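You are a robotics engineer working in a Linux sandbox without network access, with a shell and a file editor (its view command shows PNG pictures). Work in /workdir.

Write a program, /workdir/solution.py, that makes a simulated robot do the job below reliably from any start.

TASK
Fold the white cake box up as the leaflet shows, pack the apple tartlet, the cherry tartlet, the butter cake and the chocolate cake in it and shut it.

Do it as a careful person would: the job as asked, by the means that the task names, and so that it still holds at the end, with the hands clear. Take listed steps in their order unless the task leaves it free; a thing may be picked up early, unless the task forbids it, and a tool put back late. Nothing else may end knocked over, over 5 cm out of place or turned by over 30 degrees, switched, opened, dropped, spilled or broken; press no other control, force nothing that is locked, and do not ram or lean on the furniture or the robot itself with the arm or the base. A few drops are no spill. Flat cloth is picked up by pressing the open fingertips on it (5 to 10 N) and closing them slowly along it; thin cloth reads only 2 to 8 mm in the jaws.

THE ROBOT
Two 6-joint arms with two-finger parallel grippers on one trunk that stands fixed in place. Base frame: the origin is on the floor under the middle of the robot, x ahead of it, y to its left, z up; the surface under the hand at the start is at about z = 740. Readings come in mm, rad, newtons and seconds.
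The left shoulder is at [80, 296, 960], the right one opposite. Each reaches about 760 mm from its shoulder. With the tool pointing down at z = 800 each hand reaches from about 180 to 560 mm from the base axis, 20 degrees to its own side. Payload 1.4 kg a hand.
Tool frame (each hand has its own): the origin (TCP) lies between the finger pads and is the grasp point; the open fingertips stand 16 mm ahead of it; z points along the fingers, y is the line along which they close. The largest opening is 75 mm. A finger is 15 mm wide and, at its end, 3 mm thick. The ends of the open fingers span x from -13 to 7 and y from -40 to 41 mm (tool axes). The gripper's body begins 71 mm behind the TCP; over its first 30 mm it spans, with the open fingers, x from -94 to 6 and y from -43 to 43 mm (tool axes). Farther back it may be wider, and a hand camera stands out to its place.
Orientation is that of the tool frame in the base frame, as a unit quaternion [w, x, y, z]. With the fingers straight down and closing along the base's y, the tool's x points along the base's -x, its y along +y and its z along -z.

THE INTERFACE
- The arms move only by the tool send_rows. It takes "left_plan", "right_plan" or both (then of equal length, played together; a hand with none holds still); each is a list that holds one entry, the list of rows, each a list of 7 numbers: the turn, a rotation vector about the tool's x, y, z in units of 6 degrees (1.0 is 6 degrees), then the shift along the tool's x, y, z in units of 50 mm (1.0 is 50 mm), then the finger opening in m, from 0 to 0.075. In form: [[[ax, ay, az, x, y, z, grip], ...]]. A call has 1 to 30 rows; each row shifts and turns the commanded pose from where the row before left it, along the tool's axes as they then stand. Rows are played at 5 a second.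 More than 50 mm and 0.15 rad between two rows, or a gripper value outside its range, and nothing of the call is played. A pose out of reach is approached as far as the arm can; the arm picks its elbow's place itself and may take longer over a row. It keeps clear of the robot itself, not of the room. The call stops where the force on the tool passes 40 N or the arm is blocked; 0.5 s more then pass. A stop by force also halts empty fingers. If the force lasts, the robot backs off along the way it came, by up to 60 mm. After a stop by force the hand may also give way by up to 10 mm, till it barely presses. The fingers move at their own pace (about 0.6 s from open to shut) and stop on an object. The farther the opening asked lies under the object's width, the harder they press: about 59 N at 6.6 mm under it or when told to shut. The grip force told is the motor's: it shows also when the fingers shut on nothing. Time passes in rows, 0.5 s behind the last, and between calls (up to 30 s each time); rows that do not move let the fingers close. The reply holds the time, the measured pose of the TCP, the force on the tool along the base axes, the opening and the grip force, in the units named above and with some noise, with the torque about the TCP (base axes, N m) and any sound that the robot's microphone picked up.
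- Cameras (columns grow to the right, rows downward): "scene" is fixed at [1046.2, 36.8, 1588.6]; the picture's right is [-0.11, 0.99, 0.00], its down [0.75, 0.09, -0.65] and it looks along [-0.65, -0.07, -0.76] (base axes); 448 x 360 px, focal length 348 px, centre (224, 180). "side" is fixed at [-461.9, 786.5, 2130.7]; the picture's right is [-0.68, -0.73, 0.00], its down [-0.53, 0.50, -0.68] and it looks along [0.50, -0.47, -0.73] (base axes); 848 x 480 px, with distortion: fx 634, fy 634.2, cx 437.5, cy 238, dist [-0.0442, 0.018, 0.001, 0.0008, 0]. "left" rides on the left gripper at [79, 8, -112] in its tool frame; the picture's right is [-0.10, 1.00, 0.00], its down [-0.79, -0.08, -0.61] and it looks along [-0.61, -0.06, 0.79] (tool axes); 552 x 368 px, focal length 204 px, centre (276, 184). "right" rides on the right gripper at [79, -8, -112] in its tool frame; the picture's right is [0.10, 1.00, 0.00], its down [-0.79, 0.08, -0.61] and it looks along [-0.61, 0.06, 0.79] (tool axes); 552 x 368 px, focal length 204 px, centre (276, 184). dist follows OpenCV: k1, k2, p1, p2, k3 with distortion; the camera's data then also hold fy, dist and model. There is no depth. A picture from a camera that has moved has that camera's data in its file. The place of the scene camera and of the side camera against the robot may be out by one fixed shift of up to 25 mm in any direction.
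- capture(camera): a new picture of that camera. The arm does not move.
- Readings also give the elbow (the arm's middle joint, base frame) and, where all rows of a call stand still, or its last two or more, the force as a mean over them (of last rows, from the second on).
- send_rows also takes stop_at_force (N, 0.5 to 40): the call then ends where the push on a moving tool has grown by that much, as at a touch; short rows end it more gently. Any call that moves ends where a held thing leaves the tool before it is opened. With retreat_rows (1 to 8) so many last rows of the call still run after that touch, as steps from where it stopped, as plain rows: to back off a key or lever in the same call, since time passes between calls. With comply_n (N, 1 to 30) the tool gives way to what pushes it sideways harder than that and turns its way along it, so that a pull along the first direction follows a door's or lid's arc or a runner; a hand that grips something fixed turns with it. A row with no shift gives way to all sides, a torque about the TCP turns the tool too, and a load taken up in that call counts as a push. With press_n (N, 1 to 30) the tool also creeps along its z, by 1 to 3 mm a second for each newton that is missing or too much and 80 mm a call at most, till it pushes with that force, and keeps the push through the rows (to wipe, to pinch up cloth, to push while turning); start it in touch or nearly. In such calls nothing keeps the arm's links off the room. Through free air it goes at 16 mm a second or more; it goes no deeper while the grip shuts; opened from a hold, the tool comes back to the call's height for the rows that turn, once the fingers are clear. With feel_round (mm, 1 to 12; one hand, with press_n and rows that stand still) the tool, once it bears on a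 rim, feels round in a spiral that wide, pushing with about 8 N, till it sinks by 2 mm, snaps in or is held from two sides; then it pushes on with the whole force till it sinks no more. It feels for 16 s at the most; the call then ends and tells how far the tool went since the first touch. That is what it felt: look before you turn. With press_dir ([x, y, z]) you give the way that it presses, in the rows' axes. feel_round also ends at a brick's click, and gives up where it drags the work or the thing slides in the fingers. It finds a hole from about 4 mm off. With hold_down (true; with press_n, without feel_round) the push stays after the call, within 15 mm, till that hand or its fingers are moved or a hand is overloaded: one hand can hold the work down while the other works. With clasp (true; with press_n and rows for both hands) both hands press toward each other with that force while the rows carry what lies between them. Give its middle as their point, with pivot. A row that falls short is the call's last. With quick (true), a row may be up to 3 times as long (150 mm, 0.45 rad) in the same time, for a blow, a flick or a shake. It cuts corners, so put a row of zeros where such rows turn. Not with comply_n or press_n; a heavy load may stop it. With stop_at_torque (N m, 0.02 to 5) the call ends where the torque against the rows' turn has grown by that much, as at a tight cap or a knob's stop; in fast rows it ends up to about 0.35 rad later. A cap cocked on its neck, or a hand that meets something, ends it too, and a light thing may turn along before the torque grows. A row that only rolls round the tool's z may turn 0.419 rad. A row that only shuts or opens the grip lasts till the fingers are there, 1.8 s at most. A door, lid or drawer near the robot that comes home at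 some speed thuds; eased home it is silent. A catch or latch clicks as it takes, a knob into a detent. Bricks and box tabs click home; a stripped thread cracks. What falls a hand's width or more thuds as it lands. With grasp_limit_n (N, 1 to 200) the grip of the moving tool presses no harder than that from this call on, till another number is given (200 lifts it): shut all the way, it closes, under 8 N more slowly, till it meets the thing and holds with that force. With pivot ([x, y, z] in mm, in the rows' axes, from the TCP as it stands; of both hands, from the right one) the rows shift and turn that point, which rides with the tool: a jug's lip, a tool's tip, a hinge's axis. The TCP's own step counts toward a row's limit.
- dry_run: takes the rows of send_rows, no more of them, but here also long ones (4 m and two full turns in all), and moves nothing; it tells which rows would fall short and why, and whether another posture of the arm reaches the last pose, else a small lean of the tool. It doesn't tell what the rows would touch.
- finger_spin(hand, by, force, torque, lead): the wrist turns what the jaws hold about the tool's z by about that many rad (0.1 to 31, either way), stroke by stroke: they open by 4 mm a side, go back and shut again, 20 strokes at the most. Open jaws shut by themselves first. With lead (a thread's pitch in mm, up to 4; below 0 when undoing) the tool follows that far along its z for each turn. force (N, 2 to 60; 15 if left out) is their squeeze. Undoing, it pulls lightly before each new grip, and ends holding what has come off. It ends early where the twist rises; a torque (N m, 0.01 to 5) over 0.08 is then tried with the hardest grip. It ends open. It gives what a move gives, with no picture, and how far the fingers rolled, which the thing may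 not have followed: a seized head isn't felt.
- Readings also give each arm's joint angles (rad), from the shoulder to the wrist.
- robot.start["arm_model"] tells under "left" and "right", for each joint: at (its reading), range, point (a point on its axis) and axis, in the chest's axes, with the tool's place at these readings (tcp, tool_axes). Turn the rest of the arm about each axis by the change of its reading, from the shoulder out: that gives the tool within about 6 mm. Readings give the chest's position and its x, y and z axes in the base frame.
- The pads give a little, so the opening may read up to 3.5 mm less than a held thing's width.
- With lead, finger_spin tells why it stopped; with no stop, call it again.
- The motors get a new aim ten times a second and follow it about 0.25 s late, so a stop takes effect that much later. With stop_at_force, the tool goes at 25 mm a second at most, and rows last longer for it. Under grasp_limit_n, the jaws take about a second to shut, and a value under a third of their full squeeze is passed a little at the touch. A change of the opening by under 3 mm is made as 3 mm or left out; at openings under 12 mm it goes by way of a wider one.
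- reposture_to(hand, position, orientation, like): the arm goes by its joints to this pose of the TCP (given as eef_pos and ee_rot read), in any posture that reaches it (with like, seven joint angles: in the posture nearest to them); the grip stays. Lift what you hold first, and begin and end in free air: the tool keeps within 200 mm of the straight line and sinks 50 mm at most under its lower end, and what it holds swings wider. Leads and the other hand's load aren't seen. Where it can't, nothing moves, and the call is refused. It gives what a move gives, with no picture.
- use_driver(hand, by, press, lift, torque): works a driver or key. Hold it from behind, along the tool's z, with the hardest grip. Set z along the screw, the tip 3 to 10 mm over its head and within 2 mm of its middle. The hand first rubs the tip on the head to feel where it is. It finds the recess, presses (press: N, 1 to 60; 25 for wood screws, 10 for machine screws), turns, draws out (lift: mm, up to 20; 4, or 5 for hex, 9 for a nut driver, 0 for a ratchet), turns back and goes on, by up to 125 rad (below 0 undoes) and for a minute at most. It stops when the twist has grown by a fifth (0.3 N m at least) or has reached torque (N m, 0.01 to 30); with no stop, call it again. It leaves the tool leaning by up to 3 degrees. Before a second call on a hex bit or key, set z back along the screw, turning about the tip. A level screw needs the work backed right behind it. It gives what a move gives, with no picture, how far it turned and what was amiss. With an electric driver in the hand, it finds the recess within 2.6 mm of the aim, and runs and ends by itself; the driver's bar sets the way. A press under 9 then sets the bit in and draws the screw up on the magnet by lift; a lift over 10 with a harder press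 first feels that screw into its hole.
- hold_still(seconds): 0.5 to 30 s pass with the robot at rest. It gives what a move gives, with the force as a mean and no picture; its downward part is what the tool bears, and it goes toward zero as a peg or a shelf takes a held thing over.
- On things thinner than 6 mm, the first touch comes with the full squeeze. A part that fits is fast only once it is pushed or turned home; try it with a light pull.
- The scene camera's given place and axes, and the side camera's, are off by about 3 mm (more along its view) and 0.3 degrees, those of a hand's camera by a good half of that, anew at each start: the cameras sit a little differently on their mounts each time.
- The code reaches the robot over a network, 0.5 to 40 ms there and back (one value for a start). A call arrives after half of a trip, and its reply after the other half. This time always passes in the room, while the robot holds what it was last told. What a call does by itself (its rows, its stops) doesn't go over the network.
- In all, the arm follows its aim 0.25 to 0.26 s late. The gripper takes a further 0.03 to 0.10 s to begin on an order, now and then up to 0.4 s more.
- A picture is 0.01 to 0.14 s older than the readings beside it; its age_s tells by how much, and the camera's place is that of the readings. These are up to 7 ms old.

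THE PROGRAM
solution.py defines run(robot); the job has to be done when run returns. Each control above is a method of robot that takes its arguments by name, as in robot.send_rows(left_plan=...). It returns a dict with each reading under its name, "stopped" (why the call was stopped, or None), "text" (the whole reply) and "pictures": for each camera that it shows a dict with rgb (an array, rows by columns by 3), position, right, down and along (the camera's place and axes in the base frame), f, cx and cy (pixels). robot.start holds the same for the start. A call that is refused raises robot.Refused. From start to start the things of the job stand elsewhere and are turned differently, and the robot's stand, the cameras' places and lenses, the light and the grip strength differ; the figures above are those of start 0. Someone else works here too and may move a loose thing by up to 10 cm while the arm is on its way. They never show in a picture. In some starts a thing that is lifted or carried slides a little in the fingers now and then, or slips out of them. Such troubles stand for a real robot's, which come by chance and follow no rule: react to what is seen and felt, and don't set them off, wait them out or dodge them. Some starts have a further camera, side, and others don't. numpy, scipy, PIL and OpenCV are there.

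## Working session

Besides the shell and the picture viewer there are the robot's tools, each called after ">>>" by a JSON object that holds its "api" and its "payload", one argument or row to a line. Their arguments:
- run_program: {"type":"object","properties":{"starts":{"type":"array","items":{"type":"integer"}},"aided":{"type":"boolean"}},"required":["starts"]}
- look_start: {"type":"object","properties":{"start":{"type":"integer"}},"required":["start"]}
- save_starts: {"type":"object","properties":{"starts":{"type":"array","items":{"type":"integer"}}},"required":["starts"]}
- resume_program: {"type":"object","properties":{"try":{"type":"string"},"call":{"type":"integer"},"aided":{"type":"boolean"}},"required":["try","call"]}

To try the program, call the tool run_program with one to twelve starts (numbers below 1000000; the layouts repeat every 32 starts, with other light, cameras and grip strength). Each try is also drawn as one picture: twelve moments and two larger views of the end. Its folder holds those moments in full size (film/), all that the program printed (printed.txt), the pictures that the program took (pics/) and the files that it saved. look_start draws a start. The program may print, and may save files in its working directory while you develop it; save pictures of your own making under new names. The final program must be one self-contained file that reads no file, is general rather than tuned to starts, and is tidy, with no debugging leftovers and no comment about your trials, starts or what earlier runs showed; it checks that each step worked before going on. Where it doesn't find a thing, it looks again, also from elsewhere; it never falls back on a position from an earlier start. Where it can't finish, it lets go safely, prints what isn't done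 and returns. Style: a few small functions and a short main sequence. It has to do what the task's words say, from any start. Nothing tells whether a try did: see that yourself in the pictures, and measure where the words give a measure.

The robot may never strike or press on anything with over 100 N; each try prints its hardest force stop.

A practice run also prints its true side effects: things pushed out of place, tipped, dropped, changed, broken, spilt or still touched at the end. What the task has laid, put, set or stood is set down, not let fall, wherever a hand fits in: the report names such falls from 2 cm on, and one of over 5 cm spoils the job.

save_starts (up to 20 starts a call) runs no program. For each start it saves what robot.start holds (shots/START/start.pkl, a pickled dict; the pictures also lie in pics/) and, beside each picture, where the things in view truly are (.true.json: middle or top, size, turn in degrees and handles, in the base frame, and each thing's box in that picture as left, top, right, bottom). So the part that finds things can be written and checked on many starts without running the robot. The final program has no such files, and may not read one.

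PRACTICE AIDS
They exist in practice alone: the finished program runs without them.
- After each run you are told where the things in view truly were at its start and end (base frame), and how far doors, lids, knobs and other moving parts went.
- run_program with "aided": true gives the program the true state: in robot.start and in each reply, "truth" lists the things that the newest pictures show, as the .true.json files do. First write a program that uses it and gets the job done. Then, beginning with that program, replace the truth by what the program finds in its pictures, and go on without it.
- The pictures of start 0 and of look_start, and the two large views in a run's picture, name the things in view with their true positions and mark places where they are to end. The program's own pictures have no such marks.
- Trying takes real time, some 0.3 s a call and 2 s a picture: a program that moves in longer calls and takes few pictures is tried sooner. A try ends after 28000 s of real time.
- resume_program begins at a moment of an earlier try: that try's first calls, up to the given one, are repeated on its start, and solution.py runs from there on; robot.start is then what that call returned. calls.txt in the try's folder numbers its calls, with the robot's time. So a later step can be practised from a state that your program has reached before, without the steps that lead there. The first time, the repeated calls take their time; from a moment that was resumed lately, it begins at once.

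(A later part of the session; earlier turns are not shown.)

```bash
cd /workdir; cat src/d_vis.py src/e_rig.py
```

```text
def rim(outline, step=4.0):
    """Points along an outline, and its direction at each."""
    corners = np.c_[outline, np.zeros(len(outline))]
    sides = [(a, b, int(np.linalg.norm(b - a) / step)) for a, b in zip(corners, np.roll(corners, -1, 0))]
    return np.array([(a + (b - a) * (k + 0.5) / n, unit(b - a)) for a, b, n in sides for k in range(n)]).swapaxes(0, 1)


RIMS = {name: rim(panel[3]) for name, panel in PANELS.items()}
RIMS['floor'] = np.hstack([RIMS['floor'], *map(rim, SLOTS)])
CAKE_HEIGHT, CELL = 18.0, 4.0
GRID = np.stack(np.meshgrid(np.arange(0, 1100, CELL), np.arange(-760, 760, CELL), [TABLE]), -1)[:, :, 0]
MIDDLE = GRID[None, np.linalg.norm(GRID[..., :2] - (430, 0), axis=-1) < 220]


def blueness(rgb):
    return np.log((rgb[..., 2] + 8) / (rgb[..., 0] + 8))


def sample(image, uv, border=cv2.BORDER_REPLICATE):
    return cv2.remap(image, *np.moveaxis(uv, -1, 0).astype(np.float32), cv2.INTER_LINEAR, borderMode=border)


def over(layer, kernel):
    """How well a kernel agrees with a layer at each place."""
    return cv2.filter2D(np.float32(layer), -1, kernel, borderType=cv2.BORDER_CONSTANT)


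def grown(mask, by):
    """The mask grown by so many pixels, or shrunk if that is below 0."""
    disc = cv2.getStructuringElement(cv2.MORPH_ELLIPSE, (2 * abs(by) + 1,) * 2)
    return (cv2.dilate if by > 0 else cv2.erode)(mask.astype(np.uint8), disc) > 0


def draw(shape, panels):
    """A mask of polygons, each given as rings in pixels."""
    mask = np.zeros(shape, np.uint8)
    for rings in panels:
        cv2.fillPoly(mask, [np.int32(8 * np.clip(ring, -2e4, 2e4)) for ring in rings], 1, shift=3)
    return mask


def faces(box, state):
    """Both faces and the middle of every panel, as rings of corners."""
    return [[apply(T, np.c_[ring, np.full(len(ring), z)]) for ring in [PANELS[name][3]] + SLOTS * (name == 'floor')]
            for name, T in panel_poses(box, state).items() for z in (-SKIN, 0, SKIN)]


class View:
    """A picture with its camera's pose, sorted by colour into the blue table, the white card, and warm-coloured things.
    The brightest colour that this camera has seen in the middle of the table is taken for white."""

    def __init__(self, pic, white=np.zeros(3)):
        self.pose = pose(pic['position'], square([pic['right'], pic['down'], pic['along']]).T)
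        self.focus, self.centre = pic['f'], np.array([pic['cx'], pic['cy']]) - 0.5
        rgb = cv2.GaussianBlur(pic['rgb'].astype(np.float32), (0, 0), 0.7)
        middle = self.at(rgb, MIDDLE)[0]
        self.white = max(white, np.median(middle[np.argsort(middle.min(1))[-400:]], 0), key=min)
        self.rgb = rgb * np.float32((self.white.mean() + 1) / (self.white + 1))
        self.shape, blue = self.rgb.shape[:2], blueness(self.rgb)
        bluish = (blue > 0.2) & (self.rgb[..., 2] > 70)
        table, light = np.median(np.r_[0.4, blue[bluish]]), np.median(np.r_[120, self.rgb[bluish, 2]])
        self.table = (blue > 0.55 * table) & (self.rgb[..., 2] > max(60, 0.37 * light))
        self.warm = (blue < -0.2) & (self.rgb[..., 0] > 70)
        card = (blue < 0.35 * table) & (blue > -0.3) & (self.rgb.min(2) > 75)
        self.evidence = 1.0 * grown(card, -2) - grown(self.table, -2)

    def pixels(self, points, camera=None):
        """Where points lie in the picture, for the camera's own pose or another."""
        d = apply(inv(self.pose if camera is None else camera), points)
        return self.focus * d[..., :2] / np.maximum(d[..., 2:], 5.0) + self.centre

    def at(self, layer, points=GRID):
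        """A layer of the picture as seen at points in the room; 0 outside the picture."""
        return sample(layer.astype(np.float32), np.clip(self.pixels(points), -9, 9e3), cv2.BORDER_CONSTANT)

    def silhouette(self, box, state, camera=None):
        return draw(self.shape, [[self.pixels(ring, camera) for ring in rings] for rings in faces(box, state)])

    def belies(self, camera, state):
        """Whether the bare table runs on unbroken across the box's outline, for a camera at that pose in the box's frame."""
        poses, bare = panel_poses(inv(camera), state), 0
        for name, P, out in self.outline(camera, state):
            across = self.pixels(apply(poses[name], P), np.eye(4))[:, None] + out[:, None] * np.arange(-7, 6)[:, None]
            even = np.ptp(np.log(sample(self.rgb, across) + 8), axis=1).max(1) < 0.2
            bare += np.sum(even & (sample(np.float32(self.table), across).min(1) > 0.5))
        return bare > 9

    def telling(self, box, state, loose, camera):
        """How well a picture from that pose would show the loose panels move."""
        shapes = ([self.silhouette(box, {**state, name: state.get(name, 0) + by}, camera) for by in (-4, 4)] for name in loose)
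        return np.mean([np.sqrt(np.sum(a != b)) for a, b in shapes])

    def search(self, place, state, within):
        """The places within a distance of this one where the box's shape fits the picture best, the best first."""
        evidence, eye, found = self.at(self.evidence), self.pose[:3, 3], []
        cast = lambda P: (eye + (P - eye) * (eye[2] - TABLE) / np.maximum(eye[2] - P[:, 2:], 20))[:, :2]
        for yaw in range(-180, 180, 4):
            panels = faces(on_table(*place[:2], yaw), state)[1::3]
            shape = draw((201, 201), [[(cast(ring) - place[:2]) / CELL + 100 for ring in rings] for rings in panels]) > 0
            inner, outer = shape & ~grown(shape, -6), grown(shape, 4) & ~shape
            fit = over(evidence, sum(k * part / (1 + part.sum()) for k, part in ((1, shape), (1, inner), (-2, outer))))
            fit -= 9 * (np.linalg.norm(GRID[..., :2] - place[:2], axis=-1) > within)
            found.append((fit.max(), *GRID.reshape(-1, 3)[fit.argmax(), :2], yaw))
        peaks = [f for k, f in enumerate(found) if f[0] >= max(found[(k + d) % len(found)][0] for d in range(-5, 6))]
        yield from (np.array(f[1:]) for f in sorted(peaks, reverse=True)[:2])

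    def cakes(self, around):
        """The warm-coloured cylinders of a cake's size whose tops are near a point and at its height:
        how sure they are, how much green they have, and their places."""
        steps = np.arange(-100, 101) * 1.5
        grid, near = around + np.stack(np.meshgrid(steps, steps, [0]), -1)[:, :, 0], steps[80:121] + 1j * steps[80:121, None]
        ring, disc = np.exp(2j * np.angle(near) - (np.abs(near) - 24.5) ** 2 / 4), np.abs(near) < 21

        def edged(depth, arc):
            light = np.log(self.at(self.rgb, grid - depth * Z) + 12)
            slope = (cv2.Sobel(light, -1, 1, 0) + 1j * cv2.Sobel(light, -1, 0, 1)) ** 2
            edge = slope.sum(2) / (np.abs(slope).sum(2) + 0.3)
            return sum(over(part(edge), part(arc) / np.abs(arc).sum()) for part in (np.real, np.imag))

        foot = ring * (np.real(near * complex(*(self.pose[:2, 3] - around[:2])).conjugate()) >= 0)
        fit, rgb = 0.68 * edged(0, ring) + 0.32 * edged(CAKE_HEIGHT, foot), self.at(self.rgb, grid)
        warm, green = (over(layer, disc / disc.sum()) for layer in (rgb[..., 0] > 1.2 * rgb[..., 2], rgb[..., 1]))
        peaks = (fit > 0.36) & (warm > 0.6) & (fit == cv2.dilate(fit, np.ones((25, 25))))
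        return list(zip(fit[peaks], green[peaks], grid[peaks]))

    def outline(self, camera, state):
        """The points of the panels' rims that lie on the box's silhouette: panel, places in it, outward directions in the picture."""
        mask, found = 255 * self.silhouette(np.eye(4), state, camera), []
        for (name, T), face in itertools.product(panel_poses(np.eye(4), state).items(), (SKIN * Z, -SKIN * Z)):
            (P, along), C = RIMS[name], inv(T) @ camera
            uv, ahead, inward, behind = (self.pixels(P + face + d, C) for d in (0, along, np.cross(Z, along), -2 * face))
            out = (ahead - uv)[:, ::-1] * (1, -1) / (np.linalg.norm(ahead - uv, axis=1)[:, None] + 1e-9)
            out *= np.sign(np.sum(out * (uv - inward), 1))[:, None]
            ok = (apply(inv(C), P)[:, 2] > 30) & np.all((uv > 4) & (uv + 5 < self.shape[::-1]), 1) & (np.sum(out * (uv - behind), 1) >= 0)
            ok &= sample(mask, (uv + 2.2 * out)[None])[0] < 60
            if ok.any():
                found.append((name, P[ok] + face, out[ok]))
        return found

    def edges(self, uv, out, reach):
        """How far out from each point the best step from card to table lies, and whether there is one."""
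        steps = np.arange(-reach - 3, reach + 3.01, 0.5)
        rgb = sample(self.rgb, uv[:, None] + out[:, None] * steps[:, None])
        inner, outer, slope = rgb[:, :-12], rgb[:, 12:], rgb[:, 5:-7, 0] - rgb[:, 7:-5, 0]
        ok = (blueness(outer) - blueness(inner) > 0.15) & (inner[..., 0] > np.maximum(1.15 * outer[..., 0], 60))
        ok &= (outer[..., 2] > 0.25 * inner[..., 2]) & (inner[..., 2] > 0.75 * inner[..., 0])
        score = ok * slope * (1 - 0.5 * (steps[6:-6] / reach) ** 2)
        i, k = np.arange(len(uv)), np.clip(score.argmax(1), 1, score.shape[1] - 2)
        a, b, c = (slope[i, k + d] for d in (-1, 0, 1))
        return steps[6 + k] + np.clip(0.25 * (a - c) / np.minimum(a - 2 * b + c, -1e-3), -0.5, 0.5), score[i, k] > 6

    def fit(self, camera, cover, state, free, reaches):
        """Lay the model's outline on the picture's. Given are the camera's pose in the box's frame with its covariance, and
        the spreads of the angles to be measured. Returns the camera's nudge, its covariance, the new state and spreads, or None."""
        prior = np.diag(np.r_[np.zeros(6), 1 / np.square(list(free.values()))])
        prior[:6, :6] = np.linalg.inv(cover)
        guess = lambda x: (nudge(camera, x), {**state, **{name: state.get(name, 0) + by for name, by in zip(free, x[6:])}})

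        def where(x):
            C, angles = guess(x)
            poses = panel_poses(inv(C), angles)
            return self.pixels(np.vstack([apply(poses[name], P) for name, P, _ in points]), np.eye(4))

        x = np.zeros(len(prior))
        for reach in reaches:
            points = self.outline(*guess(x))
            if not points:
                return None
            out, uv, dx = np.vstack([p[2] for p in points]), where(x), 0 * x
            off, seen = self.edges(uv, out, reach)
            J = np.stack([np.sum((where(x + 0.05 * e) - uv) * out, 1) / 0.05 for e in np.eye(len(x))], 1)
            for k in range(8):
                weight = 0.5 * seen / (1 + ((off - J @ dx) / max(0.6, reach / (2 + k))) ** 2)
                H = (J.T * weight) @ J + prior
                dx = np.linalg.solve(H, (J.T * weight) @ off - prior @ x)
            x = x + dx
        good = np.sum(seen & (np.abs(off - J @ dx) < 1.2))
        self.stats = good, seen.sum(), len(seen)
        if good >= max(30, 0.7 * seen.sum(), 0.15 * len(seen)):
            cover = np.linalg.inv(H)
            return x[:6], cover[:6, :6], guess(x)[1], dict(zip(free, np.sqrt(np.diag(cover)[6:]).clip(1.2)))


def likeliest(views, box, state, loose):
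    """The state with the loose panels at the angles that explain the pictures best, and how well.
    Panels that hang together are varied together. The ears of a loose side do not fold themselves, and they stand alike."""
    unfolded = [name for name in loose[1:] if 'ear' in name and state.get(name, 0) < 20]
    twins = [name for name in unfolded if PANELS[name][0] == loose[0]]
    best, spans = state, {name: (-40 * ('ear' in name), 11 if name in unfolded else 111) for name in loose}

    def worth(guess):
        odd = sum(abs(guess.get(name, 0) - state.get(name, 0)) for name in loose) + 2 * np.ptp([guess.get(name, 0) for name in twins] or 0)
        return sum(view.evidence[view.silhouette(box, guess) > 0].sum() - 3 * odd for view in views)

    for names, step in [(pair, 10) for pair in zip(loose, loose[1:])] + [([name], 3) for name in loose]:
        choices = itertools.product(*(range(*spans[name], step) for name in names))
        best = max([best] + [{**best, **dict(zip(names, angles))} for angles in choices], key=worth)
    return best, worth(best)
NO_PUSH = np.zeros(3)
TOP = block(np.eye(4), (100, -2000, 600), (2000, 2000, TABLE))
AMPLE = 20.0
LIGHT, FULL = 3, 200  # Limits of the grip.
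NEAR, FAR = (12, 8, 5, 3, 3), (24, 16, 10, 6, 4, 3)


class Rig:
    """Both arms, what is known of the box and of the things round it, and moves that keep clear of them."""

    def __init__(self, robot):
        self.robot = robot
        self.arms = [Arm(robot.start, name) for name in SIGN]
        self.place, self.angles, self.doubt = np.array([420.0, 0, 0]), {}, {}
        self.eyes = {arm: self.view(arm, robot.start) for arm in self.arms}
        self.table, self.tall, self.low = None, [], []
        self.cover = np.diag(np.r_[99, 99, 30, Arm.SPREAD, Arm.SPREAD] ** 2)
        self.holder, self.clicks, self.tries, self.lost = None, 0, 0, True
        self.random = np.random.default_rng(0)

    @property
    def box(self):
        return on_table(*self.place)

    def other(self, arm):
        return self.arms[arm is self.arms[0]]

    def inland(self, point):
        """How far a point is in from the table's edge."""
        return cv2.pointPolygonTest(self.table, point[:2], True)

    def scene(self, without=(), box=None, **angles):
        """The box's panels as blocks, with some creases at other angles."""
        blocks = panel_blocks(self.box if box is None else box, {**self.angles, **angles})
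        return blocks, blocks[[name not in without for name in BRICK_NAMES]]

    def margin(self, arm, q, width, scene, others=NO_LOAD, T=None):
        """How freely the arm stands at q, in mm; below 0 it cannot stand there."""
        fingers, hand, links, hull = arm.balls(q, width, T)
        things = [*STAND, *self.tall, *self.low]
        own = np.linalg.norm(hand[..., None, :3] - links[..., None, 4:, :3], axis=-1) - hand[..., 3:] - links[..., None, 4:, 3]
        return np.min([2.5 * arm.slack(q), room(hull[..., len(JAWS):, :], [TOP, *things, *scene[0]]) - 5, room(fingers, things) - 3,
                       4 * room(fingers, scene[1]), 4 * ((fingers[..., 2] - fingers[..., 3]).min(-1) - TABLE + 7),
                       own.min((-1, -2)) + 10, room(hull, STAND) - 10, apart(hull, others) - 15], 0)

    def body(self, arm, q=None):
        """The balls of an arm, both where it stands and where it is sent, or else at q."""
        return arm.balls(np.array([arm.aim, arm.beyond] if q is None else q), 0)[3].reshape(-1, 4)

    def swept(self, option):
        """The balls of an option's arm at all its stations: where they are, and where they are sent to make their push."""
        arm, _, stations = option[:3]
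        qs = arm.joints(np.array([station[0] for station in stations]))
        sent = [q + arm.give(q, station[3]) if station[3:] else q for q, station in zip(qs, stations)]
        return self.body(arm, np.array([qs, sent])).reshape(2, -1, 4)

    def ranked(self, options, others=NO_LOAD, least=0):
        """Those options (arm, cost, [(pose, opening, scene, perhaps a push)], details) that have the least margin asked,
        with their scores, the best first. After a failure the scores are partly drawn by lot, so that another way gets its turn."""
        options, groups = list(options), collections.defaultdict(list)
        margins = np.full(len(options), AMPLE)
        for k, (arm, _, stations, *_) in enumerate(options):
            for T, width, scene, *push in stations[-1:] + stations[:-1]:
                groups[arm, width, id(scene)].append((k, T, push[0] if push else NO_PUSH, scene))
        for (arm, width, _), group in groups.items():
            if alive := [member[:3] for member in group if margins[member[0]] >= least]:
                ks, T, pushes = map(np.array, zip(*alive))
                q = arm.joints(T)
                margin = 2.5 * arm.slack(q)
                if (within := margin >= least).any():
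                    margin[within] = self.margin(arm, q[within], width, group[0][3], others, T[within])
                if (within := (margin >= least) & pushes.any(1)).any():
                    sent = arm.balls(q[within] + arm.give(q[within], pushes[within]), 0)[3]
                    margin[within] = np.minimum(margin[within], 3 * (room(sent, STAND) - 14))
                np.minimum.at(margins, ks, margin)
        scored = [(margin - option[1] - 4 * self.tries * self.random.random(), option)
                  for margin, option in zip(margins, options) if margin >= least]
        return sorted(scored, key=lambda pair: -pair[0])

    def hear(self, reply):
        self.clicks += str(reply.get('heard')).count('click')
        for arm in self.arms:
            arm.hear(reply)

    def wait(self, seconds):
        self.hear(self.robot.hold_still(seconds=seconds))

    def play(self, plans, **options):
        """Run each arm in plans through its steps (joint angles, opening, push); tell whether all were played."""
        while all(plans.values()):
            sent, rows = {arm: [(arm.sent, arm.aim)] for arm in plans}, {arm: [] for arm in plans}
            for arm, steps in plans.items():
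                for step in steps[:30]:
                    rows[arm].append(arm.row(*step))
                    sent[arm].append((arm.sent, arm.aim))
            try:
                self.reply = self.robot.send_rows(**{arm.name + '_plan': [rows[arm]] for arm in plans}, **options)
            except self.robot.Refused as refusal:
                for arm in plans:
                    arm.sent, arm.aim = sent[arm][0]
                raise Trouble('a move was refused') from refusal
            self.hear(self.reply)
            notes = ' '.join(str(self.reply[key]) for key in self.reply if 'out of reach' in key)
            short = re.search(r'row (\d+).*short by ([\d.]+) mm', notes)
            done = 30
            if self.reply['stopped']:
                log('STOP', self.reply['stopped'])
                for arm in plans:
                    arm.rebase()
                slid = re.search(r'row (\d+).*left the tool', self.reply['stopped'])
                if slid and len(arm.load):
                    arm.load = NO_LOAD
                    return False
                if not slid:
                    return False
                done = int(slid[1]) - 1
            elif short:
                log('SHORT', short[0])
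                for arm in plans:
                    (before, arm.aim), (after, _) = sent[arm][int(short[1]) - 1:][:2]
                    step = gap(before, after)
                    arm.sent = nudge(before, step * max(0, 1 - float(short[2]) / (np.linalg.norm(step[:3]) + 0.1)))
                return False
            plans = {arm: steps[done:] for arm, steps in plans.items()}
        return True

    def together(self, moves, **options):
        """Move each arm in moves through its (poses, openings, pushes)."""
        plans = {arm: list(zip(arm.joints(np.array(poses)), np.broadcast_to(arm.grip if grip is None else grip, len(poses)),
                               np.broadcast_to(push, (len(poses), 3))))
                 for arm, (poses, grip, push) in moves.items()}
        if not self.play(plans, **options):
            raise Trouble('an arm was stopped')

    def move(self, arm, poses, grip=None, push=NO_PUSH, **options):
        self.together({arm: (poses, grip, push)}, **options)

    def go(self, arm, T, grip=None, push=NO_PUSH, step=15.0, **options):
        self.move(arm, line(arm.true(arm.aim), T, step), grip, push, **options)

    def route(self, arm, goal, width):
        """Joint angles along a free way to the goal: straight if possible, else by way of higher places."""
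        scene, others, ends = self.scene(), self.body(self.other(arm)), np.array([arm.aim, goal])
        places, leeway = arm.true(ends)[:, :3, 3], np.minimum(self.margin(arm, ends, width, scene, others), 15) - 2

        def leg(a, b):
            n = int(max(np.abs(b - a).max() / 0.12, np.abs(b - a)[:5].sum() / 0.16, np.abs(b - a)[:3].sum() / 0.075)) + 1
            return np.r_[np.linspace(a, b, n + 1)[1:], [b]]

        def via(q, reach):
            T = pose(self.random.normal([-0.2 * reach, 0, reach], reach / 3)) @ arm.true(q)
            return arm.joints(nudge(T, np.r_[0, 0, 0, self.random.normal(0, reach / 8, 3)]))

        for attempt in range(300):
            a, b = (via(q, self.random.uniform(40, 90 + attempt % 150 * 3)) for q in ends)
            stops = np.array([arm.aim, *([], [b], [a], [a, b])[min(attempt, 3)], goal])
            if arm.slack(stops[1:-1]).min(initial=9) > 3:
                qs = np.vstack([leg(*pair) for pair in zip(stops, stops[1:])])
                wanted = np.minimum((leeway + 0.2 * cdist(arm.true(qs)[:, :3, 3], places)).min(1), 2.5 * arm.slack(qs) - 0.1)
                if np.all(self.margin(arm, qs, width, scene, others) >= np.minimum(wanted, 35 if attempt < 150 else 10)):
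                    return qs
        raise Trouble(f'no free way for the {arm.name} arm')

    def travel(self, arm, T, grip=None):
        grip = arm.grip if grip is None else grip
        way = self.route(arm, arm.joints(T), max(grip, len(arm.load) and arm.width))
        if not self.play({arm: [(q, grip, NO_PUSH) for q in way]}, grasp_limit_n=LIGHT if len(arm.load) else FULL):
            raise Trouble(f'the {arm.name} arm was stopped on its way')
        if arm.settle():
            log('RESYNC', arm.name, np.degrees(arm.q - arm.aim))
            self.play({arm: [(arm.aim, grip, NO_PUSH)] * 2})

    def park(self, arm):
        """Take an arm out of the way: once the table is charted, as far to its side as there is room."""
        homes = np.array([tool_at([270, -y * SIGN[arm.name], TABLE + 190], DOWN) for y in (300, 350, 400)[:1 if self.table is None else 3]])
        home = homes[np.argmax(np.minimum(self.margin(arm, arm.joints(homes), 75, self.scene()), AMPLE) + np.arange(len(homes)))]
        if np.abs(arm.joints(home) - arm.aim).max() > 0.05:
            self.travel(arm, home)

    def make_room(self, arm):
        """Park an arm; if the other is in its way, that one first."""
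        try:
            self.park(arm)
        except Trouble:
            self.park(self.other(arm))
            self.park(arm)

    def clear(self):
        for arm in self.arms:
            self.make_room(arm)

    def view(self, arm, reply):
        """A view from a hand's camera, placed where that truly is."""
        view = View(reply['pictures'][arm.name], arm.white); self.last = view
        view.arm, view.mount, arm.white = arm, inv(arm.read) @ view.pose, view.white
        view.pic = reply['pictures'][arm.name]
        arm.errors[25:] = 0
        view.pose = nudge(arm.true() @ view.mount, arm.errors[19:25])
        return view

    def snap(self, arm):
        reply = self.robot.capture(camera=arm.name)
        self.truth = reply.get('truth')
        return self.view(arm, reply)

    def expect(self, angles, doubt):
        """Take creases to stand at these angles, give or take so many degrees."""
        self.angles = {**self.angles, **angles}
        self.doubt.update(dict.fromkeys(angles, doubt))

    def match(self, view, place, drift, reaches):
        """Fit the box to a view, and learn from that where the box, its panels and the arm are. Tells whether it fitted."""
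        arm, n, cover = view.arm, len(Arm.SPREAD), self.cover.copy()
        own = np.arange(n) + 3 + n * self.arms.index(arm)
        cover[own[25:]] = cover[:, own[25:]] = 0
        cover[own[25:], own[25:]] = Arm.SPREAD[25:] ** 2
        cover[:3, :3] += np.diag(np.square([drift[0], drift[0], drift[1]]))
        camera = lambda x: inv(on_table(*x[:3])) @ nudge(arm.true(x=x[own]) @ view.mount, x[own[19:25]])
        x = np.r_[place, self.arms[0].errors, self.arms[1].errors]
        C, J = camera(x), np.zeros((6, len(x)))
        for i in (0, 1, 2, *own):
            J[:, i] = gap(C, camera(x + 0.01 * (np.arange(len(x)) == i))) / 0.01
        S = J @ cover @ J.T
        fit = view.fit(C, S, self.angles, self.doubt, reaches)
        record(self, view, C, S, self.doubt, fit)
        if not fit or view.belies(nudge(C, fit[0]), fit[2]):
            return False
        shift, spread, self.angles, self.doubt = fit
        K = cover @ J.T @ np.linalg.inv(S)
        x += K @ shift
        x += K @ gap(camera(x), nudge(C, shift))
        self.cover = cover - K @ (S - spread) @ K.T
        self.place, self.arms[0].errors, self.arms[1].errors = x[:3], x[3:3 + n], x[3 + n:]
        view.pose = self.box @ camera(x)
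        return True

    def look(self, arm, drift=(0.5, 0.2)):
        """Check the box from where the hand is. It may have moved by about so many mm and degrees."""
        view = self.snap(arm)
        if not self.match(view, self.place, drift, NEAR) and view.belies(inv(self.box) @ view.pose, self.angles) and self.tries < 4:
            raise Trouble('the box is not as expected')

    def search(self, arm, loose, earlier, expected=None):
        """Find the box wherever it is in the hand's picture, and, with the earlier views, how its loose panels stand.
        A new place has to explain the pictures better than the known one."""
        view, angles, known, least = self.snap(arm), self.angles, self.table is not None, -np.inf
        self.doubt.update({name: min(8, 3 * self.doubt[name]) if earlier else 8 for name in loose})
        for place in itertools.chain([self.place] * known, view.search(self.place, angles, 170 if known else 400)):
            self.angles, worth = likeliest([*earlier, view], on_table(*place), expected or angles, loose)
            least, drift = (worth, (5, 2)) if place is self.place else (least, (60, 15))
            if worth >= least and self.match(view, place, drift, FAR):
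                return view
        self.angles = angles
```

```bash
cd /workdir; cat src/f_find.py src/i_pack.py src/j_shut.py src/k_main.py
```

```text
def viewing(rig, arm, target, distance, yaw):
    """Ways to look at a point from that far, with the hand turned by about yaw from the way to its base."""
    sight, scene = turn(Y, -14) @ Z, rig.scene()
    for lean, more, extra in itertools.product(range(0, 51, 10), (0, -20, 20), (0, 50, 100)):
        R = arm.leaning(target, lean, yaw + more)
        yield arm, lean / 5 + abs(more) / 10 + extra / 20, [(tool_at(target, R, HAND[0, :3] + (distance + extra) * sight), 75, scene)]


def face(rig, arm, target, distance, yaw=0):
    """Turn a hand's camera on a point of the table, if there is a way."""
    best = rig.ranked(viewing(rig, arm, np.r_[target[:2], TABLE], distance, yaw), rig.body(rig.other(arm)))
    if best:
        rig.travel(arm, best[0][1][2][0][0], 75)
    return bool(best)


def sight(rig, arm, loose, earlier):
    """A view of the whole box. If the box is not found, the hand looks from other places."""
    for shift, yaw in (((0, 0), 0), ((0, 0), 40), ((0, 160), -20), ((0, -160), 20), ((120, 0), -40)):
        view = face(rig, arm, rig.place[:2] + shift, 320, yaw) and rig.search(arm, loose, earlier)
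        if view:
            return view
    raise Trouble('the box is not to be seen')


def inspect(rig, *loose):
    """Measure panels from where they stand out best against the table, till the first of them is known well.
    A surprise takes a second view."""
    middle, options, views = apply(rig.box, [0, np.mean([np.mean(PANELS[name][3], 0)[1] for name in loose]) / 2, 0]), [], []
    for arm, x, y in itertools.product(rig.arms, (-90, 0, 90), (-90, 0, 90)):
        eye = rig.eyes[arm]
        for _, (_, _, ((T, *_),)) in rig.ranked(viewing(rig, arm, middle + (x, y, 0), 220, 0), least=5)[:1]:
            options.append((eye.telling(rig.box, rig.angles, loose, T @ eye.mount), arm, T))
    expected, sure = rig.angles, False
    for _ in range(3 if options else 0):
        _, arm, T = max(options, key=lambda option: option[0])
        log('  inspect', arm.name, max(o[0] for o in options))
        rig.make_room(rig.other(arm))
        rig.travel(arm, T, 75)
        if view := rig.search(arm, loose, views, expected):
            views, sure = [*views, view], sure or rig.doubt[loose[0]] < 2.5
        if sure and (views[1:] or abs(rig.angles[loose[0]] - expected[loose[0]]) < 13):
            break
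        options = [option for option in options if np.linalg.norm((option[2] - T)[:, 3]) > 110] or options
    if not sure:
        raise Trouble(f'the {loose[0]} is not to be seen')


def cells(points):
    return (points[:, :2] - GRID[0, 0, :2]) / CELL


def outlines(mask):
    """The outlines, on the table, of a mask over the grid."""
    rings = cv2.findContours(np.uint8(mask), cv2.RETR_EXTERNAL, cv2.CHAIN_APPROX_SIMPLE)[0]
    return [np.float32(CELL * ring[:, 0] + GRID[0, 0, :2]) for ring in rings]


def walls(ring):
    """Upright blocks along those sides of an outline that are within reach."""
    corners, middle = cv2.approxPolyDP(ring, 12, True)[:, 0], dots([(350, y, TABLE) for y in (-150, 0, 150)])
    for a, b in zip(corners, np.roll(corners, -1, 0)):
        wall = block(on_table(*a, np.degrees(np.arctan2(*(b - a)[::-1]))), (0, -5, 0), (np.linalg.norm(b - a), 5, 300))
        if room(middle, wall) < 450:
            yield wall


def chart(rig, views):
    """Map the table and what stands on it: that is wherever no view shows the table, but for the box.
    Small warm-coloured things are low boards with cakes; large ones are taken to be tall. What is hidden now stays on the map."""
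    bare = sum(view.at(grown(grown(view.table, -1), 1)) for view in views) > 0.5
    bare |= grown(draw(bare.shape, [[cells(rings[0])] for rings in faces(rig.box, rig.angles)]), 2)
    new = rig.table is None
    if new:
        rig.table = cv2.convexHull(max(outlines(grown(bare, -4)), key=cv2.contourArea))[:, 0]
    taken, warm = draw(bare.shape, [[cells(rig.table)]]) & ~bare, sum(view.at(view.warm) for view in views) > 0.5
    before, rig.low = rig.low, []
    for ring in outlines(grown(grown(taken, -4), 4)):
        centre, size, yaw = cv2.minAreaRect(ring)
        if np.prod(size) < 5e4 and rig.inland(centre) > 30 and warm[draw(bare.shape, [[cells(ring)]]) > 0].mean() > 0.2:
            rig.low.append(block(on_table(*centre, yaw), np.r_[size, 0] / -2 - (3, 3, 0), np.r_[size, 56] / 2 + (3, 3, 0)))
        elif new and np.prod(size) > 2e4:
            rig.tall += walls(ring)
    hidden = dots(GRID[grown(taken, -2)] + 14 * Z)[:, None]
    hidden = hidden[room(hidden, rig.low) > 0]
    rig.low += [low for low in before if np.sum(room(hidden, low) < 0) * CELL ** 2 > 1.5 * low[0, 4] * low[1, 4]]


def survey(rig, loose=()):
    """Find the box and chart the table. The first time, more views also teach how the arms differ from their readings."""
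    rig.clear()
    views, loose = [], () if rig.table is None else loose
    for arm in rig.arms:
        views.append(sight(rig, arm, loose, views))
        beside = (470, -320 * SIGN[arm.name])
        for target, distance, yaw in [(rig.place, 220, 55), (rig.place, 220, -55)] * (rig.table is None) + [(beside, 340, 0)]:
            if face(rig, arm, target, distance, yaw):
                views.append(rig.snap(arm))
                rig.match(views[-1], rig.place, (0.5, 0.2), FAR if rig.table is None else NEAR)
        rig.park(arm)
        views.append(rig.snap(arm))
    chart(rig, views)
    rig.lost = False
    note_views(rig, views)


def spot_cakes(rig):
    """Look into the box and at the low things, if need be from more sides.
    Returns the cakes' tops: those on the left first, and there the lighter."""
    found, places = [], [np.r_[rig.place[:2], TABLE + 21]] + [np.r_[-b[:, 3] @ b[:, :2], TABLE + 26] for b in rig.low]
    elsewhere = [np.array([x, y, TABLE + 26]) for y in (330, -330) for x in (350, 550)]
    for yaw, more in ((0, []), (60, elsewhere), (-60, [])):
        for place in places + more:
            arm = rig.arms[int(place[1] > 0)]
            rig.make_room(rig.other(arm))
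            if face(rig, arm, place, 250, yaw):
                found += rig.snap(arm).cakes(place); note_cake(rig, rig.last, place)
        cakes = []
        for sure, green, top in sorted(found, key=lambda cake: -cake[0]):
            if sure > 0.43 and all(np.linalg.norm(top - other) > 42 for *_, other in cakes):
                cakes.append((top[1] < rig.place[1], -green, top))
        log('cakes seen', *[(round(float(f[0]), 2), f[2][:2].round()) for f in found])
        if len(cakes) >= 4:
            return [top for *_, top in sorted(cakes[:4], key=lambda cake: cake[:2])]
        places += [top for *_, top in cakes if cdist([top], places).min() > 70]
    raise Trouble('not all four cakes are to be seen')




BERTHS = [(-35, 31, 21), (35, 31, 21), (-35, -28, 21), (35, -28, 21)]
CAKE = np.array([(17 * np.cos(a), 17 * np.sin(a), -9) for a in np.radians(range(0, 360, 60))])


def packed(rig):
    """The tops of the cakes that are in the box, in its frame, and of those still to be set.
    Till all are in, one that is off its berth has to move first."""
    tops = np.array(spot_cakes(rig))
    local = apply(inv(rig.box), tops)
    inside = np.all(np.abs(local[:, :2]) < (78, 62), 1)
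    done = inside if inside.all() else cdist(local, BERTHS).min(1) < 16
    return list(local[done]), [*tops[inside & ~done], *tops[~inside]]


def cake_blocks(tops):
    return [block(on_table(*top[:2], yaw), (-24, -14, 0), (24, 14, top[2] - TABLE)) for top in tops for yaw in (0, 60, 120)]


def gripping(arm, top, lean, width, scene, press=0):
    """Ways for the fingers to stand on either side of a cake, leaned that much about the line along which they close."""
    for yaw in range(-105, 106, 15):
        T = tool_at(top - (15 - lean / 12) * Z, arm.leaning(top, lean, yaw, yaw), TIP + (lean / 4.5 - 5) * X)
        yield arm, abs(yaw) / 40, [(pose(up * Z) @ T, width, scene, -press * (up == 0) * Z) for up in (TABLE + 78 - top[2], 25, 0)], top


def packing(rig, inside, outside, least):
    """For each cake outside: what stands round it, the way to take it, and the way to set it in the box with the same lean."""
    inside, scene, boards, plans = [apply(rig.box, top) for top in inside], rig.scene(['floor']), rig.low, []
    for k, top in enumerate(outside):
        rig.low, ways = cake_blocks(inside + outside[k + 1:]), []
        berths = [berth for berth in apply(rig.box, BERTHS) if all(np.linalg.norm((berth - other)[:2]) > 42 for other in inside)]
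        for arm, lean in itertools.product(rig.arms, (0, 10, 20, 28, 35, 42)):
            for score, take in rig.ranked(gripping(arm, top, lean, 75, scene, 10))[:1]:
                sets = ((arm, cost + n / 2, *rest) for n, berth in enumerate(berths)
                        for _, cost, *rest in gripping(arm, berth, lean, 60, scene))
                ways += [(min(score, 12) + 2 * other - lean / 10, take, put) for other, put in rig.ranked(sets, least=least)[:1]]
        if ways:
            plans.append((rig.low, *max(ways, key=lambda way: way[0])[1:]))
            inside.append(plans[-1][2][3])
    rig.low = boards
    return len(plans) == len(outside) and plans


def cake_near(view, top):
    seen = min((seen for *_, seen in view.cakes(top)), key=lambda seen: np.linalg.norm(seen - top), default=top + 99); log('  cake off', seen - top)
    if np.linalg.norm(seen - top) > 28:
        raise Trouble('a cake is not where it was')
    return seen


def take(rig, option):
    """Come over a cake, look where it is, feel how high it stands, grip it lightly and lift it."""
    arm, _, ((above, *_), _, (T, *_)), top = option
    rig.make_room(rig.other(arm))
    rig.travel(arm, above, 75)
    rig.go(arm, pose(32 * Z) @ T, step=10)
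    view = rig.snap(arm); note_cake(rig, view, top)
    seen, heights, presses = cake_near(view, top), (32, 32, 32, 26, 20, 14, 9, 5, 1, -2, -3, -3, -3, -3), np.r_[np.zeros(9), 2, 4, 6, 7, 7]
    rig.move(arm, [pose(seen - top + up * Z) @ T for up in heights], push=np.outer(presses, -Z))
    fingers = arm.balls(arm.q, arm.width)[0]
    seen = cake_near(view, np.r_[seen[:2], np.min(fingers[:, 2] - fingers[:, 3]) + CAKE_HEIGHT]); log('  felt top', seen[2] - top[2])
    T = pose(seen - top + Z) @ T
    for _ in range(3):
        rig.move(arm, [pose(up * Z) @ T for up in (0, 2, 4, 2, 0, 0)], 75); peek(rig, 'round', arm)
        rig.move(arm, [T] * 8, 0, grasp_limit_n=LIGHT); peek(rig, 'gripped', arm)
        if arm.width < 48:  # Any wider, the fingers barely touch.
            break
    if not 38 < arm.width < 56:
        raise Trouble('missed a cake')
    arm.load, arm.source = np.c_[apply(inv(T), seen + CAKE), np.full(len(CAKE), 9)], T
    rig.go(arm, pose((seen - top) * (1, 1, 0)) @ above, step=8); peek(rig, 'lifted', arm)


def carry(rig, arm, T):
    """Take a cake straight across if that way is free."""
    way = arm.joints(np.array(line(arm.true(arm.aim), T, 20)))
    if rig.margin(arm, way, arm.width, rig.scene(), rig.body(rig.other(arm))).min() > 0:
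        rig.go(arm, T, step=20)
    else:
        rig.travel(arm, T)


def set_down(rig, arm, T):
    rig.move(arm, [pose(up * Z) @ T for up in (54, 47, 40, 33, 26, 19, 12, 7, 3, 1, 0, -1)]); peek(rig, 'set', arm)
    arm.load = NO_LOAD
    rig.move(arm, [T] * 3 + line(T, pose(60 * Z) @ T, 8), 60); peek(rig, 'left', arm)


def pack(rig, _):
    """Set each cake that is still outside on a free part of the box's floor, and count them again."""
    inside, outside = packed(rig)
    plan = functools.partial(packing, rig, inside, outside)
    plans = arrange(rig, 'pack the cakes', plan, [(390, 0, -75), (400, 0, -15)]) if outside else []
    box, boards = rig.box, rig.low
    for rig.low, grasp, (arm, _, stations, _) in plans:
        log('plan pack', arm.name, grasp[3].round(), apply(inv(box), stations[-1][0][:3, 3]).round(), 'lean', np.degrees(np.arccos(-stations[0][0][2, 2])))
        take(rig, grasp)
        carry(rig, arm, rig.box @ inv(box) @ stations[0][0])
        rig.look(arm); peek(rig, 'over', arm)
        set_down(rig, arm, rig.box @ inv(box) @ stations[-1][0]); log('   cakes', true_cakes(rig))
    rig.low = boards
    rig.angles['cakes'] = len(packed(rig)[0])


LID = 'back', 'lid', 'flap', 'right wing', 'left wing', 'right back ear', 'left back ear'
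BEAK = turn(X, 45) @ np.c_[Y, X, -Z]
CUP, POKE = 50, 27  # How far from their creases the lid and the flap are pushed.
CAUGHT = 85.5  # With the lid's edge below this height, the flap reaches behind the front wall.
AJAR, FED = {'back': 90, 'lid': 58}, ({'back': 86, 'lid': 66, 'flap': 104}, {'lid': 83})


def cupping(state, lean, flip, spare=0):
    """The open hand with one fingertip on the lid and, once that is well over, the other behind the back wall: pose, opening, lever."""
    F = panel_poses(np.eye(4), state)['lid']
    over, angle = np.interp(state['back'] + state['lid'], (95, 130), (0, 1)), np.radians(max(state['lid'], 55))
    lever, span = 118 + over * (CUP - 118), (CUP * np.sin(angle) + 2, CUP * np.cos(angle) + 15)
    R = turn(X, -np.degrees(np.arctan2(span[1], span[0] + over * spare))) @ facing(Y, -Z, lean, flip)
    width = min(np.hypot(*span) + spare, 75)
    return tool_at(apply(F, [0, 120.7 + lever, -SKIN - 5 * abs(R[2, 0])]), R, TIP - flip * width / 2 * Y), width, lever


def shutting(rig, lids, flaps):
    """Ways to bring the lid over and down."""
    states = lids + flaps[::3]
    scenes = {k: rig.scene(LID, **states[k]) for k in np.linspace(0, len(states) - 1, 8).astype(int)}
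    for arm, lean, flip in itertools.product(rig.arms, (0, -12, 12, -24, 24), (1, -1)):
        stations = [(*cupping(states[k], lean, flip, 28 * (k < len(lids)))[:2], scenes[k]) for k in scenes]
        stations = [(pose([0, 30, up]) @ stations[0][0], *stations[0][1:]) for up in (45, 0)] + stations
        yield arm, abs(lean) / 3, [(rig.box @ T, *rest) for T, *rest in stations], (lean, flip)


def poking(state, rest):
    """The shut fingers, set steeper than they rest, with their foremost corner against the flap."""
    F = panel_poses(np.eye(4), state)['flap']
    return tool_at(apply(F, [0, 259 + POKE, -SKIN]), rest[:3, :3] @ turn(Y, -20), [6, 0, 16])


def tucking(rig, lids, flaps):
    """Ways for the shut fingers to lie on the front wall while the lid comes over, and then to push the flap in."""
    scenes = [rig.scene(DOUBLE, **state) for state in lids[::5]]
    for arm, swivel in itertools.product(rig.arms, (0, 10, -10, 20, -20)):
        T = tool_at([0, -70.5, 48], turn(Z, swivel) @ BEAK, [-10, 0, 10])
        stations = [(pose([0, -20, 40]) @ T, scenes[0])] + [(pose(6 * Z) @ T, scene) for scene in scenes]
        stations += [(pose([0, -20, 45]) @ poking(flaps[0], T), scenes[-1])]
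        stations += [(poking(state, T), rig.scene(('lid', 'flap', *DOUBLE), **state)) for state in flaps[::5]]
        yield arm, abs(swivel) / 4, [(rig.box @ T, 0, scene) for T, scene in stations], T


def bring_over(rig, arm, style, lids):
    """Push the back wall up and the lid over, with as much force as the fingertip turns out to need, and set the other behind the wall."""
    start, more = cupping(lids[0], *style, 28)[0], 0
    steer(rig, arm, [(pose([0, y, z]) @ start, NO_PUSH, 75) for y, z in ((30, 30), (30, 15), (30, 0), (20, 0), (10, 0))])
    for part in [*np.array_split(lids, 4), lids[-1:]]:
        rows = []
        for state in part:
            T, width, lever = cupping(state, *style, 28)
            normal = panel_poses(np.eye(4), state)['lid'][:3, 2]
            moment = 200 * min(1, 0.2 + (state['back'] + state['lid'] - lids[0]['back'] - lids[0]['lid']) / 40)
            rows.append((T, (moment / (lever + 47 * (state['back'] < 90)) + more) * normal, width))
        steer(rig, arm, rows)
        more = np.clip(more + 0.6 * arm.lag(rig.box[:3, :3] @ normal), -2, 3); log('   more', more)
    peek(rig, 'over', arm)
    steer(rig, arm, [(T, rows[-1][1], width) for T, width, _ in (cupping(state, *style, spare) for spare in (20, 13, 8, 4, 0, 0))])
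    rig.angles = state; peek(rig, 'cupped', arm)


def rim_height(rig, arm):
    """Look how the lid stands, and tell how high its front edge is."""
    rig.search(arm, ['lid', 'flap'], [])
    return apply(panel_poses(np.eye(4), rig.angles)['lid'], 259 * Y)[2]


def feed_in(rig, arm, style, helper, rest):
    """One hand pushes the flap in while the other lowers the lid; both learn the forces that keep them on their ways.
    Tells whether the flap has got behind the front wall."""
    square_to = lambda panel, state: panel_poses(np.eye(4), state)[panel][:3, 2]
    rig.travel(helper, rig.box @ pose([0, -20, 45]) @ poking({**rig.angles, **AJAR}, rest))
    for _ in range(2):
        T, width, _ = cupping(AJAR, *style)
        rig.go(arm, rig.box @ T, width, rig.box[:3, :3] @ (2 * square_to('lid', AJAR)), step=4)
        rig.angles = {**rig.angles, **AJAR}
        rim_height(rig, helper)
    seen, B, heavier, more = rig.angles, rig.box[:3, :3], np.zeros(3), np.zeros(3)
    ahead, slack, states = np.clip(AJAR['lid'] - seen['lid'], -6, 6), arm.lag(B @ square_to('lid', seen)), sweep(seen, *FED, step=2)
    steer(rig, helper, [(pose([0, -by, 2.5 * by]) @ poking(seen, rest), NO_PUSH) for by in (14, 10, 7, 4, 2)]); peek(rig, f'touch {slack:.1f}', helper)

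    def rows(state, fade=1, off=0, up=0):
        sprung = (state['flap'] - seen['flap']) / (max(105, seen['flap'] / KEEPS) - seen['flap'])
        poke = 160 / POKE * sprung * square_to('flap', state) + more
        push = np.interp(state['flap'] + state['lid'], (160, 180), (2, 4)) * square_to('lid', state) + heavier
        T, width, _ = cupping({'back': 90, 'lid': state['back'] + state['lid'] - 90 + ahead}, *style)
        return ((rig.box @ T, width, B @ [0, min(push[1], -0.7 * fade * poke[1]), push[2]]),
                (rig.box @ pose([0, -off, up]) @ poking(state, rest), 0, fade * B @ poke))

    def play(steps):
        rig.together({hand: tuple(zip(*column)) for hand, column in zip((arm, helper), zip(*steps))})

    rim = np.inf
    for n, part in enumerate(np.array_split(states, 12) + [states[-1:] * 2] * 4):
        play([rows(state) for state in part])
        rig.angles, down = part[-1], square_to('lid', part[-1]); peek(rig, f'flap {more} {heavier} {brief({k: part[-1][k] for k in LID[:3]}).replace("=", ":")}', helper)
        if n >= 11:
            before, rim = rim, rim_height(rig, helper); log('   rim', rim)
            # The fingers may come to lie on the front wall and keep the lid from sinking further.
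            if rim < 79 or before - 1 < rim < CAUGHT:
                break
        heavier += 0.5 * (arm.lag(B @ down) - slack) * down
        more += [0, *(0.5 * helper.lag(B @ way) for way in (Y, Z))] if n < 11 else [0, 0.7, -0.7]
    up = max(0, apply(helper.true(), TIP)[2] - apply(helper.true(helper.aim), TIP)[2])
    play([rows(states[-1], fade, off, up) for fade, off in ((0.6, 0), (0.3, 2), (0, 5), (0, 12), (0, 20), (0, 30))]); peek(rig, 'out', helper)
    return min(rim, rim_height(rig, helper)) < CAUGHT and (rig.angles['flap'] > 68 or rig.doubt['flap'] > 5)


def close_lid(rig):
    """Bring the lid over while the box is held by its front wall, feed the flap in and press the lid home."""
    lids = sweep({'lid': 0, **rig.angles}, {'back': 90, 'lid': max(8, rig.angles.get('lid', 0))}, AJAR, step=4)
    flaps = sweep(lids[-1], *FED, step=3)
    plan = lambda least: best_pair(rig, shutting(rig, lids, flaps), lambda _: tucking(rig, lids, flaps), least)
    (arm, _, stations, style), (helper, _, posts, rest) = arrange(rig, 'shut the lid', plan, [(390, 0, 0), (460, 0, 0)])
    rig.make_room(arm)
    rig.travel(helper, *posts[0][:2])
    rig.look(helper)
    steer(rig, helper, [(pose(up * Z) @ rest, NO_PUSH) for up in (30, 20, 12, 6, 2)] + [(rest, -force * Z) for force in (2, 5, 8, 10)]); peek(rig, 'holding', helper)
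    rig.travel(arm, *stations[0][:2])
    bring_over(rig, arm, style, lids)
    steer(rig, helper, [(rest, -5 * Z)] + [(pose([0, y, z]) @ rest, NO_PUSH) for y, z in ((0, 0), (0, 5), (-15, 8), (-30, 8), (-45, 8))])
    if not any(feed_in(rig, arm, style, helper, rest) for _ in range(3)):
        raise Trouble('the flap does not go in')
    T = pose([0, 16, 2]) @ rest
    rig.go(helper, rig.box @ pose([0, -45, 45]) @ T)
    steer(rig, helper, [(pose([0, y, z]) @ T, -force * Z) for y, z, force in (
        (-20, 45, 0), (0, 45, 0), (0, 35, 0), (0, 26, 1), (0, 18, 3), (0, 10, 4), (0, 4, 5), (0, 0, 7), (0, 0, 12))]); peek(rig, 'home', helper)
    rig.go(arm, backed(arm.true(arm.aim), 50), 75)
    rig.wait(8)
    steer(rig, helper, [(pose(z * Z) @ T, -force * Z) for z, force in ((0, 8), (0, 4), (0, 0), (5, 0), (15, 0), (30, 0), (50, 0))]); peek(rig, 'shut', helper)


def shut(rig, lid):
    """Shut the box and look at it. A lid whose flap is already in only needs pressing."""
    if rig.angles.get('back', 0) + rig.angles.get(lid, 0) < 158:
        close_lid(rig)
    else:
        press_home(rig, lid, -45, 12, LID + DOUBLE)
    rig.angles.update(back=88, lid=93, flap=86)
    survey(rig, LID[:3])


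RAISED, UPRIGHT = 5.5, 76
# The steps in the leaflet's order: what to do, to which part, and how far that part has got when it is done.
STEPS = [*((pry, side, RAISED) for side in SIDES), *((bend, side, UPRIGHT) for side in SIDES),
         *((tuck, f'{hand} {end} ear', UPRIGHT) for hand in SIGN for end in ('front', 'back')),
         (tip_forward, 'front', 12), (close_front, 'tabs', 2),
         *((pry, wing, RAISED) for wing in WINGS), *((bend, wing, UPRIGHT) for wing in WINGS),
         (fold_flap, 'flap', 20), (pack, 'cakes', 4), (shut, 'lid', 172)]
LOOSE = {**{side: [side, *ears] for side, ears in CHILDREN.items()}, 'tabs': CHAIN, 'flap': LID[:3], 'cakes': (), 'lid': LID[:3]}


def withdraw(rig):
    """Let go of everything without harm; a cake goes back where it came from. A hand that the other one hinders gets a second turn."""
    turns = sorted(rig.arms, key=lambda arm: arm is rig.holder)
    for arm in turns:
        try:
            if len(arm.load):
                carry(rig, arm, pose(54 * Z) @ arm.source)
                set_down(rig, arm, arm.source)
            elif arm.true()[2, 3] < TABLE + 170:
                shut_on_nothing = arm.width < 1
                release(rig, arm, min(75, arm.width + 24))
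                rig.move(arm, [arm.true(arm.aim)] * 3, arm.grip if shut_on_nothing else 75)
        except Trouble:
            turns += [arm] * (len(turns) < 3)
    rig.holder, rig.lost, rig.angles = None, True, {name: a for name, a in rig.angles.items() if name not in MOVES}


def undone(rig, step):
    _, part, enough = step
    return rig.angles.get(part, 0) + rig.angles.get('back', 0) * (part == 'lid') < enough


def achieve(rig, step):
    """Try a step till it has worked, and tell whether it has. After trouble everything is looked at afresh,
    and while the box is empty, an earlier step on the same panels that turns out to be undone is done again first."""
    before = [] if rig.angles.get('cakes') else STEPS[:STEPS.index(step)]
    loose, others = (list(LOOSE.get(part, [part])) for _, part, _ in (step, *(before or [step])[-1:]))
    for rig.tries in range(9):
        try:
            if rig.lost:
                survey(rig, loose + [name for name in others if rig.tries > 2 and name not in loose])
            if undone(rig, step):
                action, part, _ = next((first for first in before if first[1] in loose and undone(rig, first)), step)
                log('STEP', action.__name__, part, rig.reply.get('t', '')); save(rig, f'{rig.robot.calls:03d}')
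                action(rig, part)
            if not undone(rig, step):
                return True
            log('TROUBLE', 'only', rig.angles.get(step[1], 0))
        except Trouble as trouble:
            log('TROUBLE', trouble)
            print('Letting go and looking again:', trouble)
            withdraw(rig)
    return False


def run(robot):
    rig = Rig(robot)
    left = list(itertools.dropwhile(lambda step: achieve(rig, step), STEPS))
    with contextlib.suppress(Trouble):
        rig.clear()
    for action, part, _ in left:
        print(f"Not done: {action.__name__.replace('_', ' ')} ({part})")
```

```bash
cd /workdir; ls tools; cat tools/evid.py; grep -B3 -A2 "not as expected" runs/083_start2658/log.txt | cut -c1-170 | head -50
```

```text
F
L
R
S
V
X
an1.py
an2.py
an3.py
an4.py
an5.py
an6.py
b.sh
b2.sh
beam.py
bel.py
beleval.py
bends.py
cakes.py
cakeviews.py
chartall.py
chartv.py
ck.py
ckeval.py
col.py
colstats.py
dry.py
ed.py
edges.py
evid.py
feed.py
fitcol.py
fitcol2.py
fitcol3.py
fitcol4.py
fitcol5.py
fitcol6.py
geom.py
gr2.py
gr3.py
grips.py
hull.py
labels.py
lever.py
likeval.py
lk.py
lows.py
m.py
map1.py
map2.py
map3.py
maps.py
mapx.py
ortho.py
pair.py
pix.py
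plan1.py
prys.py
r.sh
reach.py
refit.py
regr.py
regr2.py
rolls.py
sides.py
strip.py
summ.py
t1.py
t2.py
t3.py
t4.py
t5.py
top.py
util.py
white.py
why.py
x.sh
import sys; sys.path.insert(0,'/workdir/tools')
from refit import *
fs=sys.argv[1:]
out=[]
for i,f in enumerate(fs):
    p=pic(f); v=View(p)
    b=blueness(v.rgb); bluish=(b>0.2)&(v.rgb[...,2]>70)
    print(f.split('/')[-1], 'table',np.median(np.r_[0.4,b[bluish]]).round(2),'white',np.median(np.r_[0,b[(np.abs(b)<0.22)&(v.rgb.min(2)>120)]]).round(2), np.histogram(b[v.rgb.min(2)>100],np.arange(-.5,.61,.05))[0]//300)
    e=np.dstack([v.evidence>0,v.warm*0.6,v.evidence<0])*255
    Image.fromarray(np.uint8(np.hstack([p['rgb'],e]))).save(f'/tmp/w/e{i:02d}.png')
SAVED 023 at call 23
plan pry up the right side ('left', 2.0) ('right', np.float64(7.1))
  look27 295 301 361 [ 8.5 -6.1 -9.4  0.2 -0.7  0.4]  BELIED
TROUBLE the box is not as expected
  look34 251 266 285 [  2.2  -4.7 -10.3   0.   -0.7   0.2] rs:16~3/0 rfe:0~8/-0 rbe:-7~2/0 
  look36 138 138 139 [ 1.6 -0.2 -1.   0.1  0.   0.2] rs:4~1/0 rfe:1~2/0 
--
SAVED 148 at call 148
plan fold the right front ear ('right', np.float64(3.7)) ('left', np.float64(1.0))
  look153 141 162 206 [-2.4 -1.7 -1.1  0.1  0.4 -0.2] rs:93~1/85 rfe:6~6/0 ls:89~1/84 BELIED
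TROUBLE the box is not as expected
RESYNC left [ 0.8 -0.1  0.5 -0.4 -0.1  0.4]
  look161 250 277 335 [ 3.1 -0.2  1.5 -0.  -0.3  0. ] rs:93~1/85 rfe:6~8/-10 ls:88~1/84 
--
SAVED 443 at call 443
plan bend the left wing ('left', 2.0) ('right', np.float64(2.6))
  look445 218 224 385 [-0.9  1.3  1.8  0.1  0.1 -0.2]  BELIED
TROUBLE the box is not as expected
  look452 189 207 346 [-0.1  1.1  0.2 -0.1 -0.1  0.1] lw:8~3/0 
  look454 180 182 182 [-0.1 -0.2 -0.3  0.   0.1 -0.1] lw:9~2/0 
--
SAVED 464 at call 464
plan bend the left wing ('left', 2.0) ('right', np.float64(2.7))
  look467 218 225 391 [ 0.5  0.5  0.6  0.2 -0.2  0.1]  BELIED
TROUBLE the box is not as expected
  look473 286 306 381 [-0.6  0.9  0.6  0.1 -0.1  0.2] lw:9~2/0 
  look475 174 177 177 [ 0.7 -0.1 -0.6  0.1  0.1  0. ]  
--
SAVED 483 at call 483
plan bend the left wing ('left', 2.0) ('right', np.float64(2.6))
  look486 219 228 394 [ 1.9  1.1  1.4 -0.  -0.1  0. ]  BELIED
TROUBLE the box is not as expected
  look493 225 236 400 [ 3.3  0.5 -0.4  0.  -0.1  0.1] rw:100~2/0 lw:9~5/0 
  look495 183 185 185 [ 0.2  0.1 -0.2  0.   0.1 -0. ] lw:8~2/0 
--
SAVED 505 at call 505
plan bend the left wing ('left', 2.0) ('right', np.float64(2.7))
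  look508 221 228 393 [ 0.   0.  -0.5  0.1 -0.1 -0. ] rw:106~2/100 BELIED
TROUBLE the box is not as expected
  look515 263 281 424 [ 1.1  0.9  0.6 -0.  -0.2  0.2] rw:103~3/0 lw:8~3/0 
RESYNC right [ 0.1  0.2 -1.4  1.5  0.5  0.8]
```

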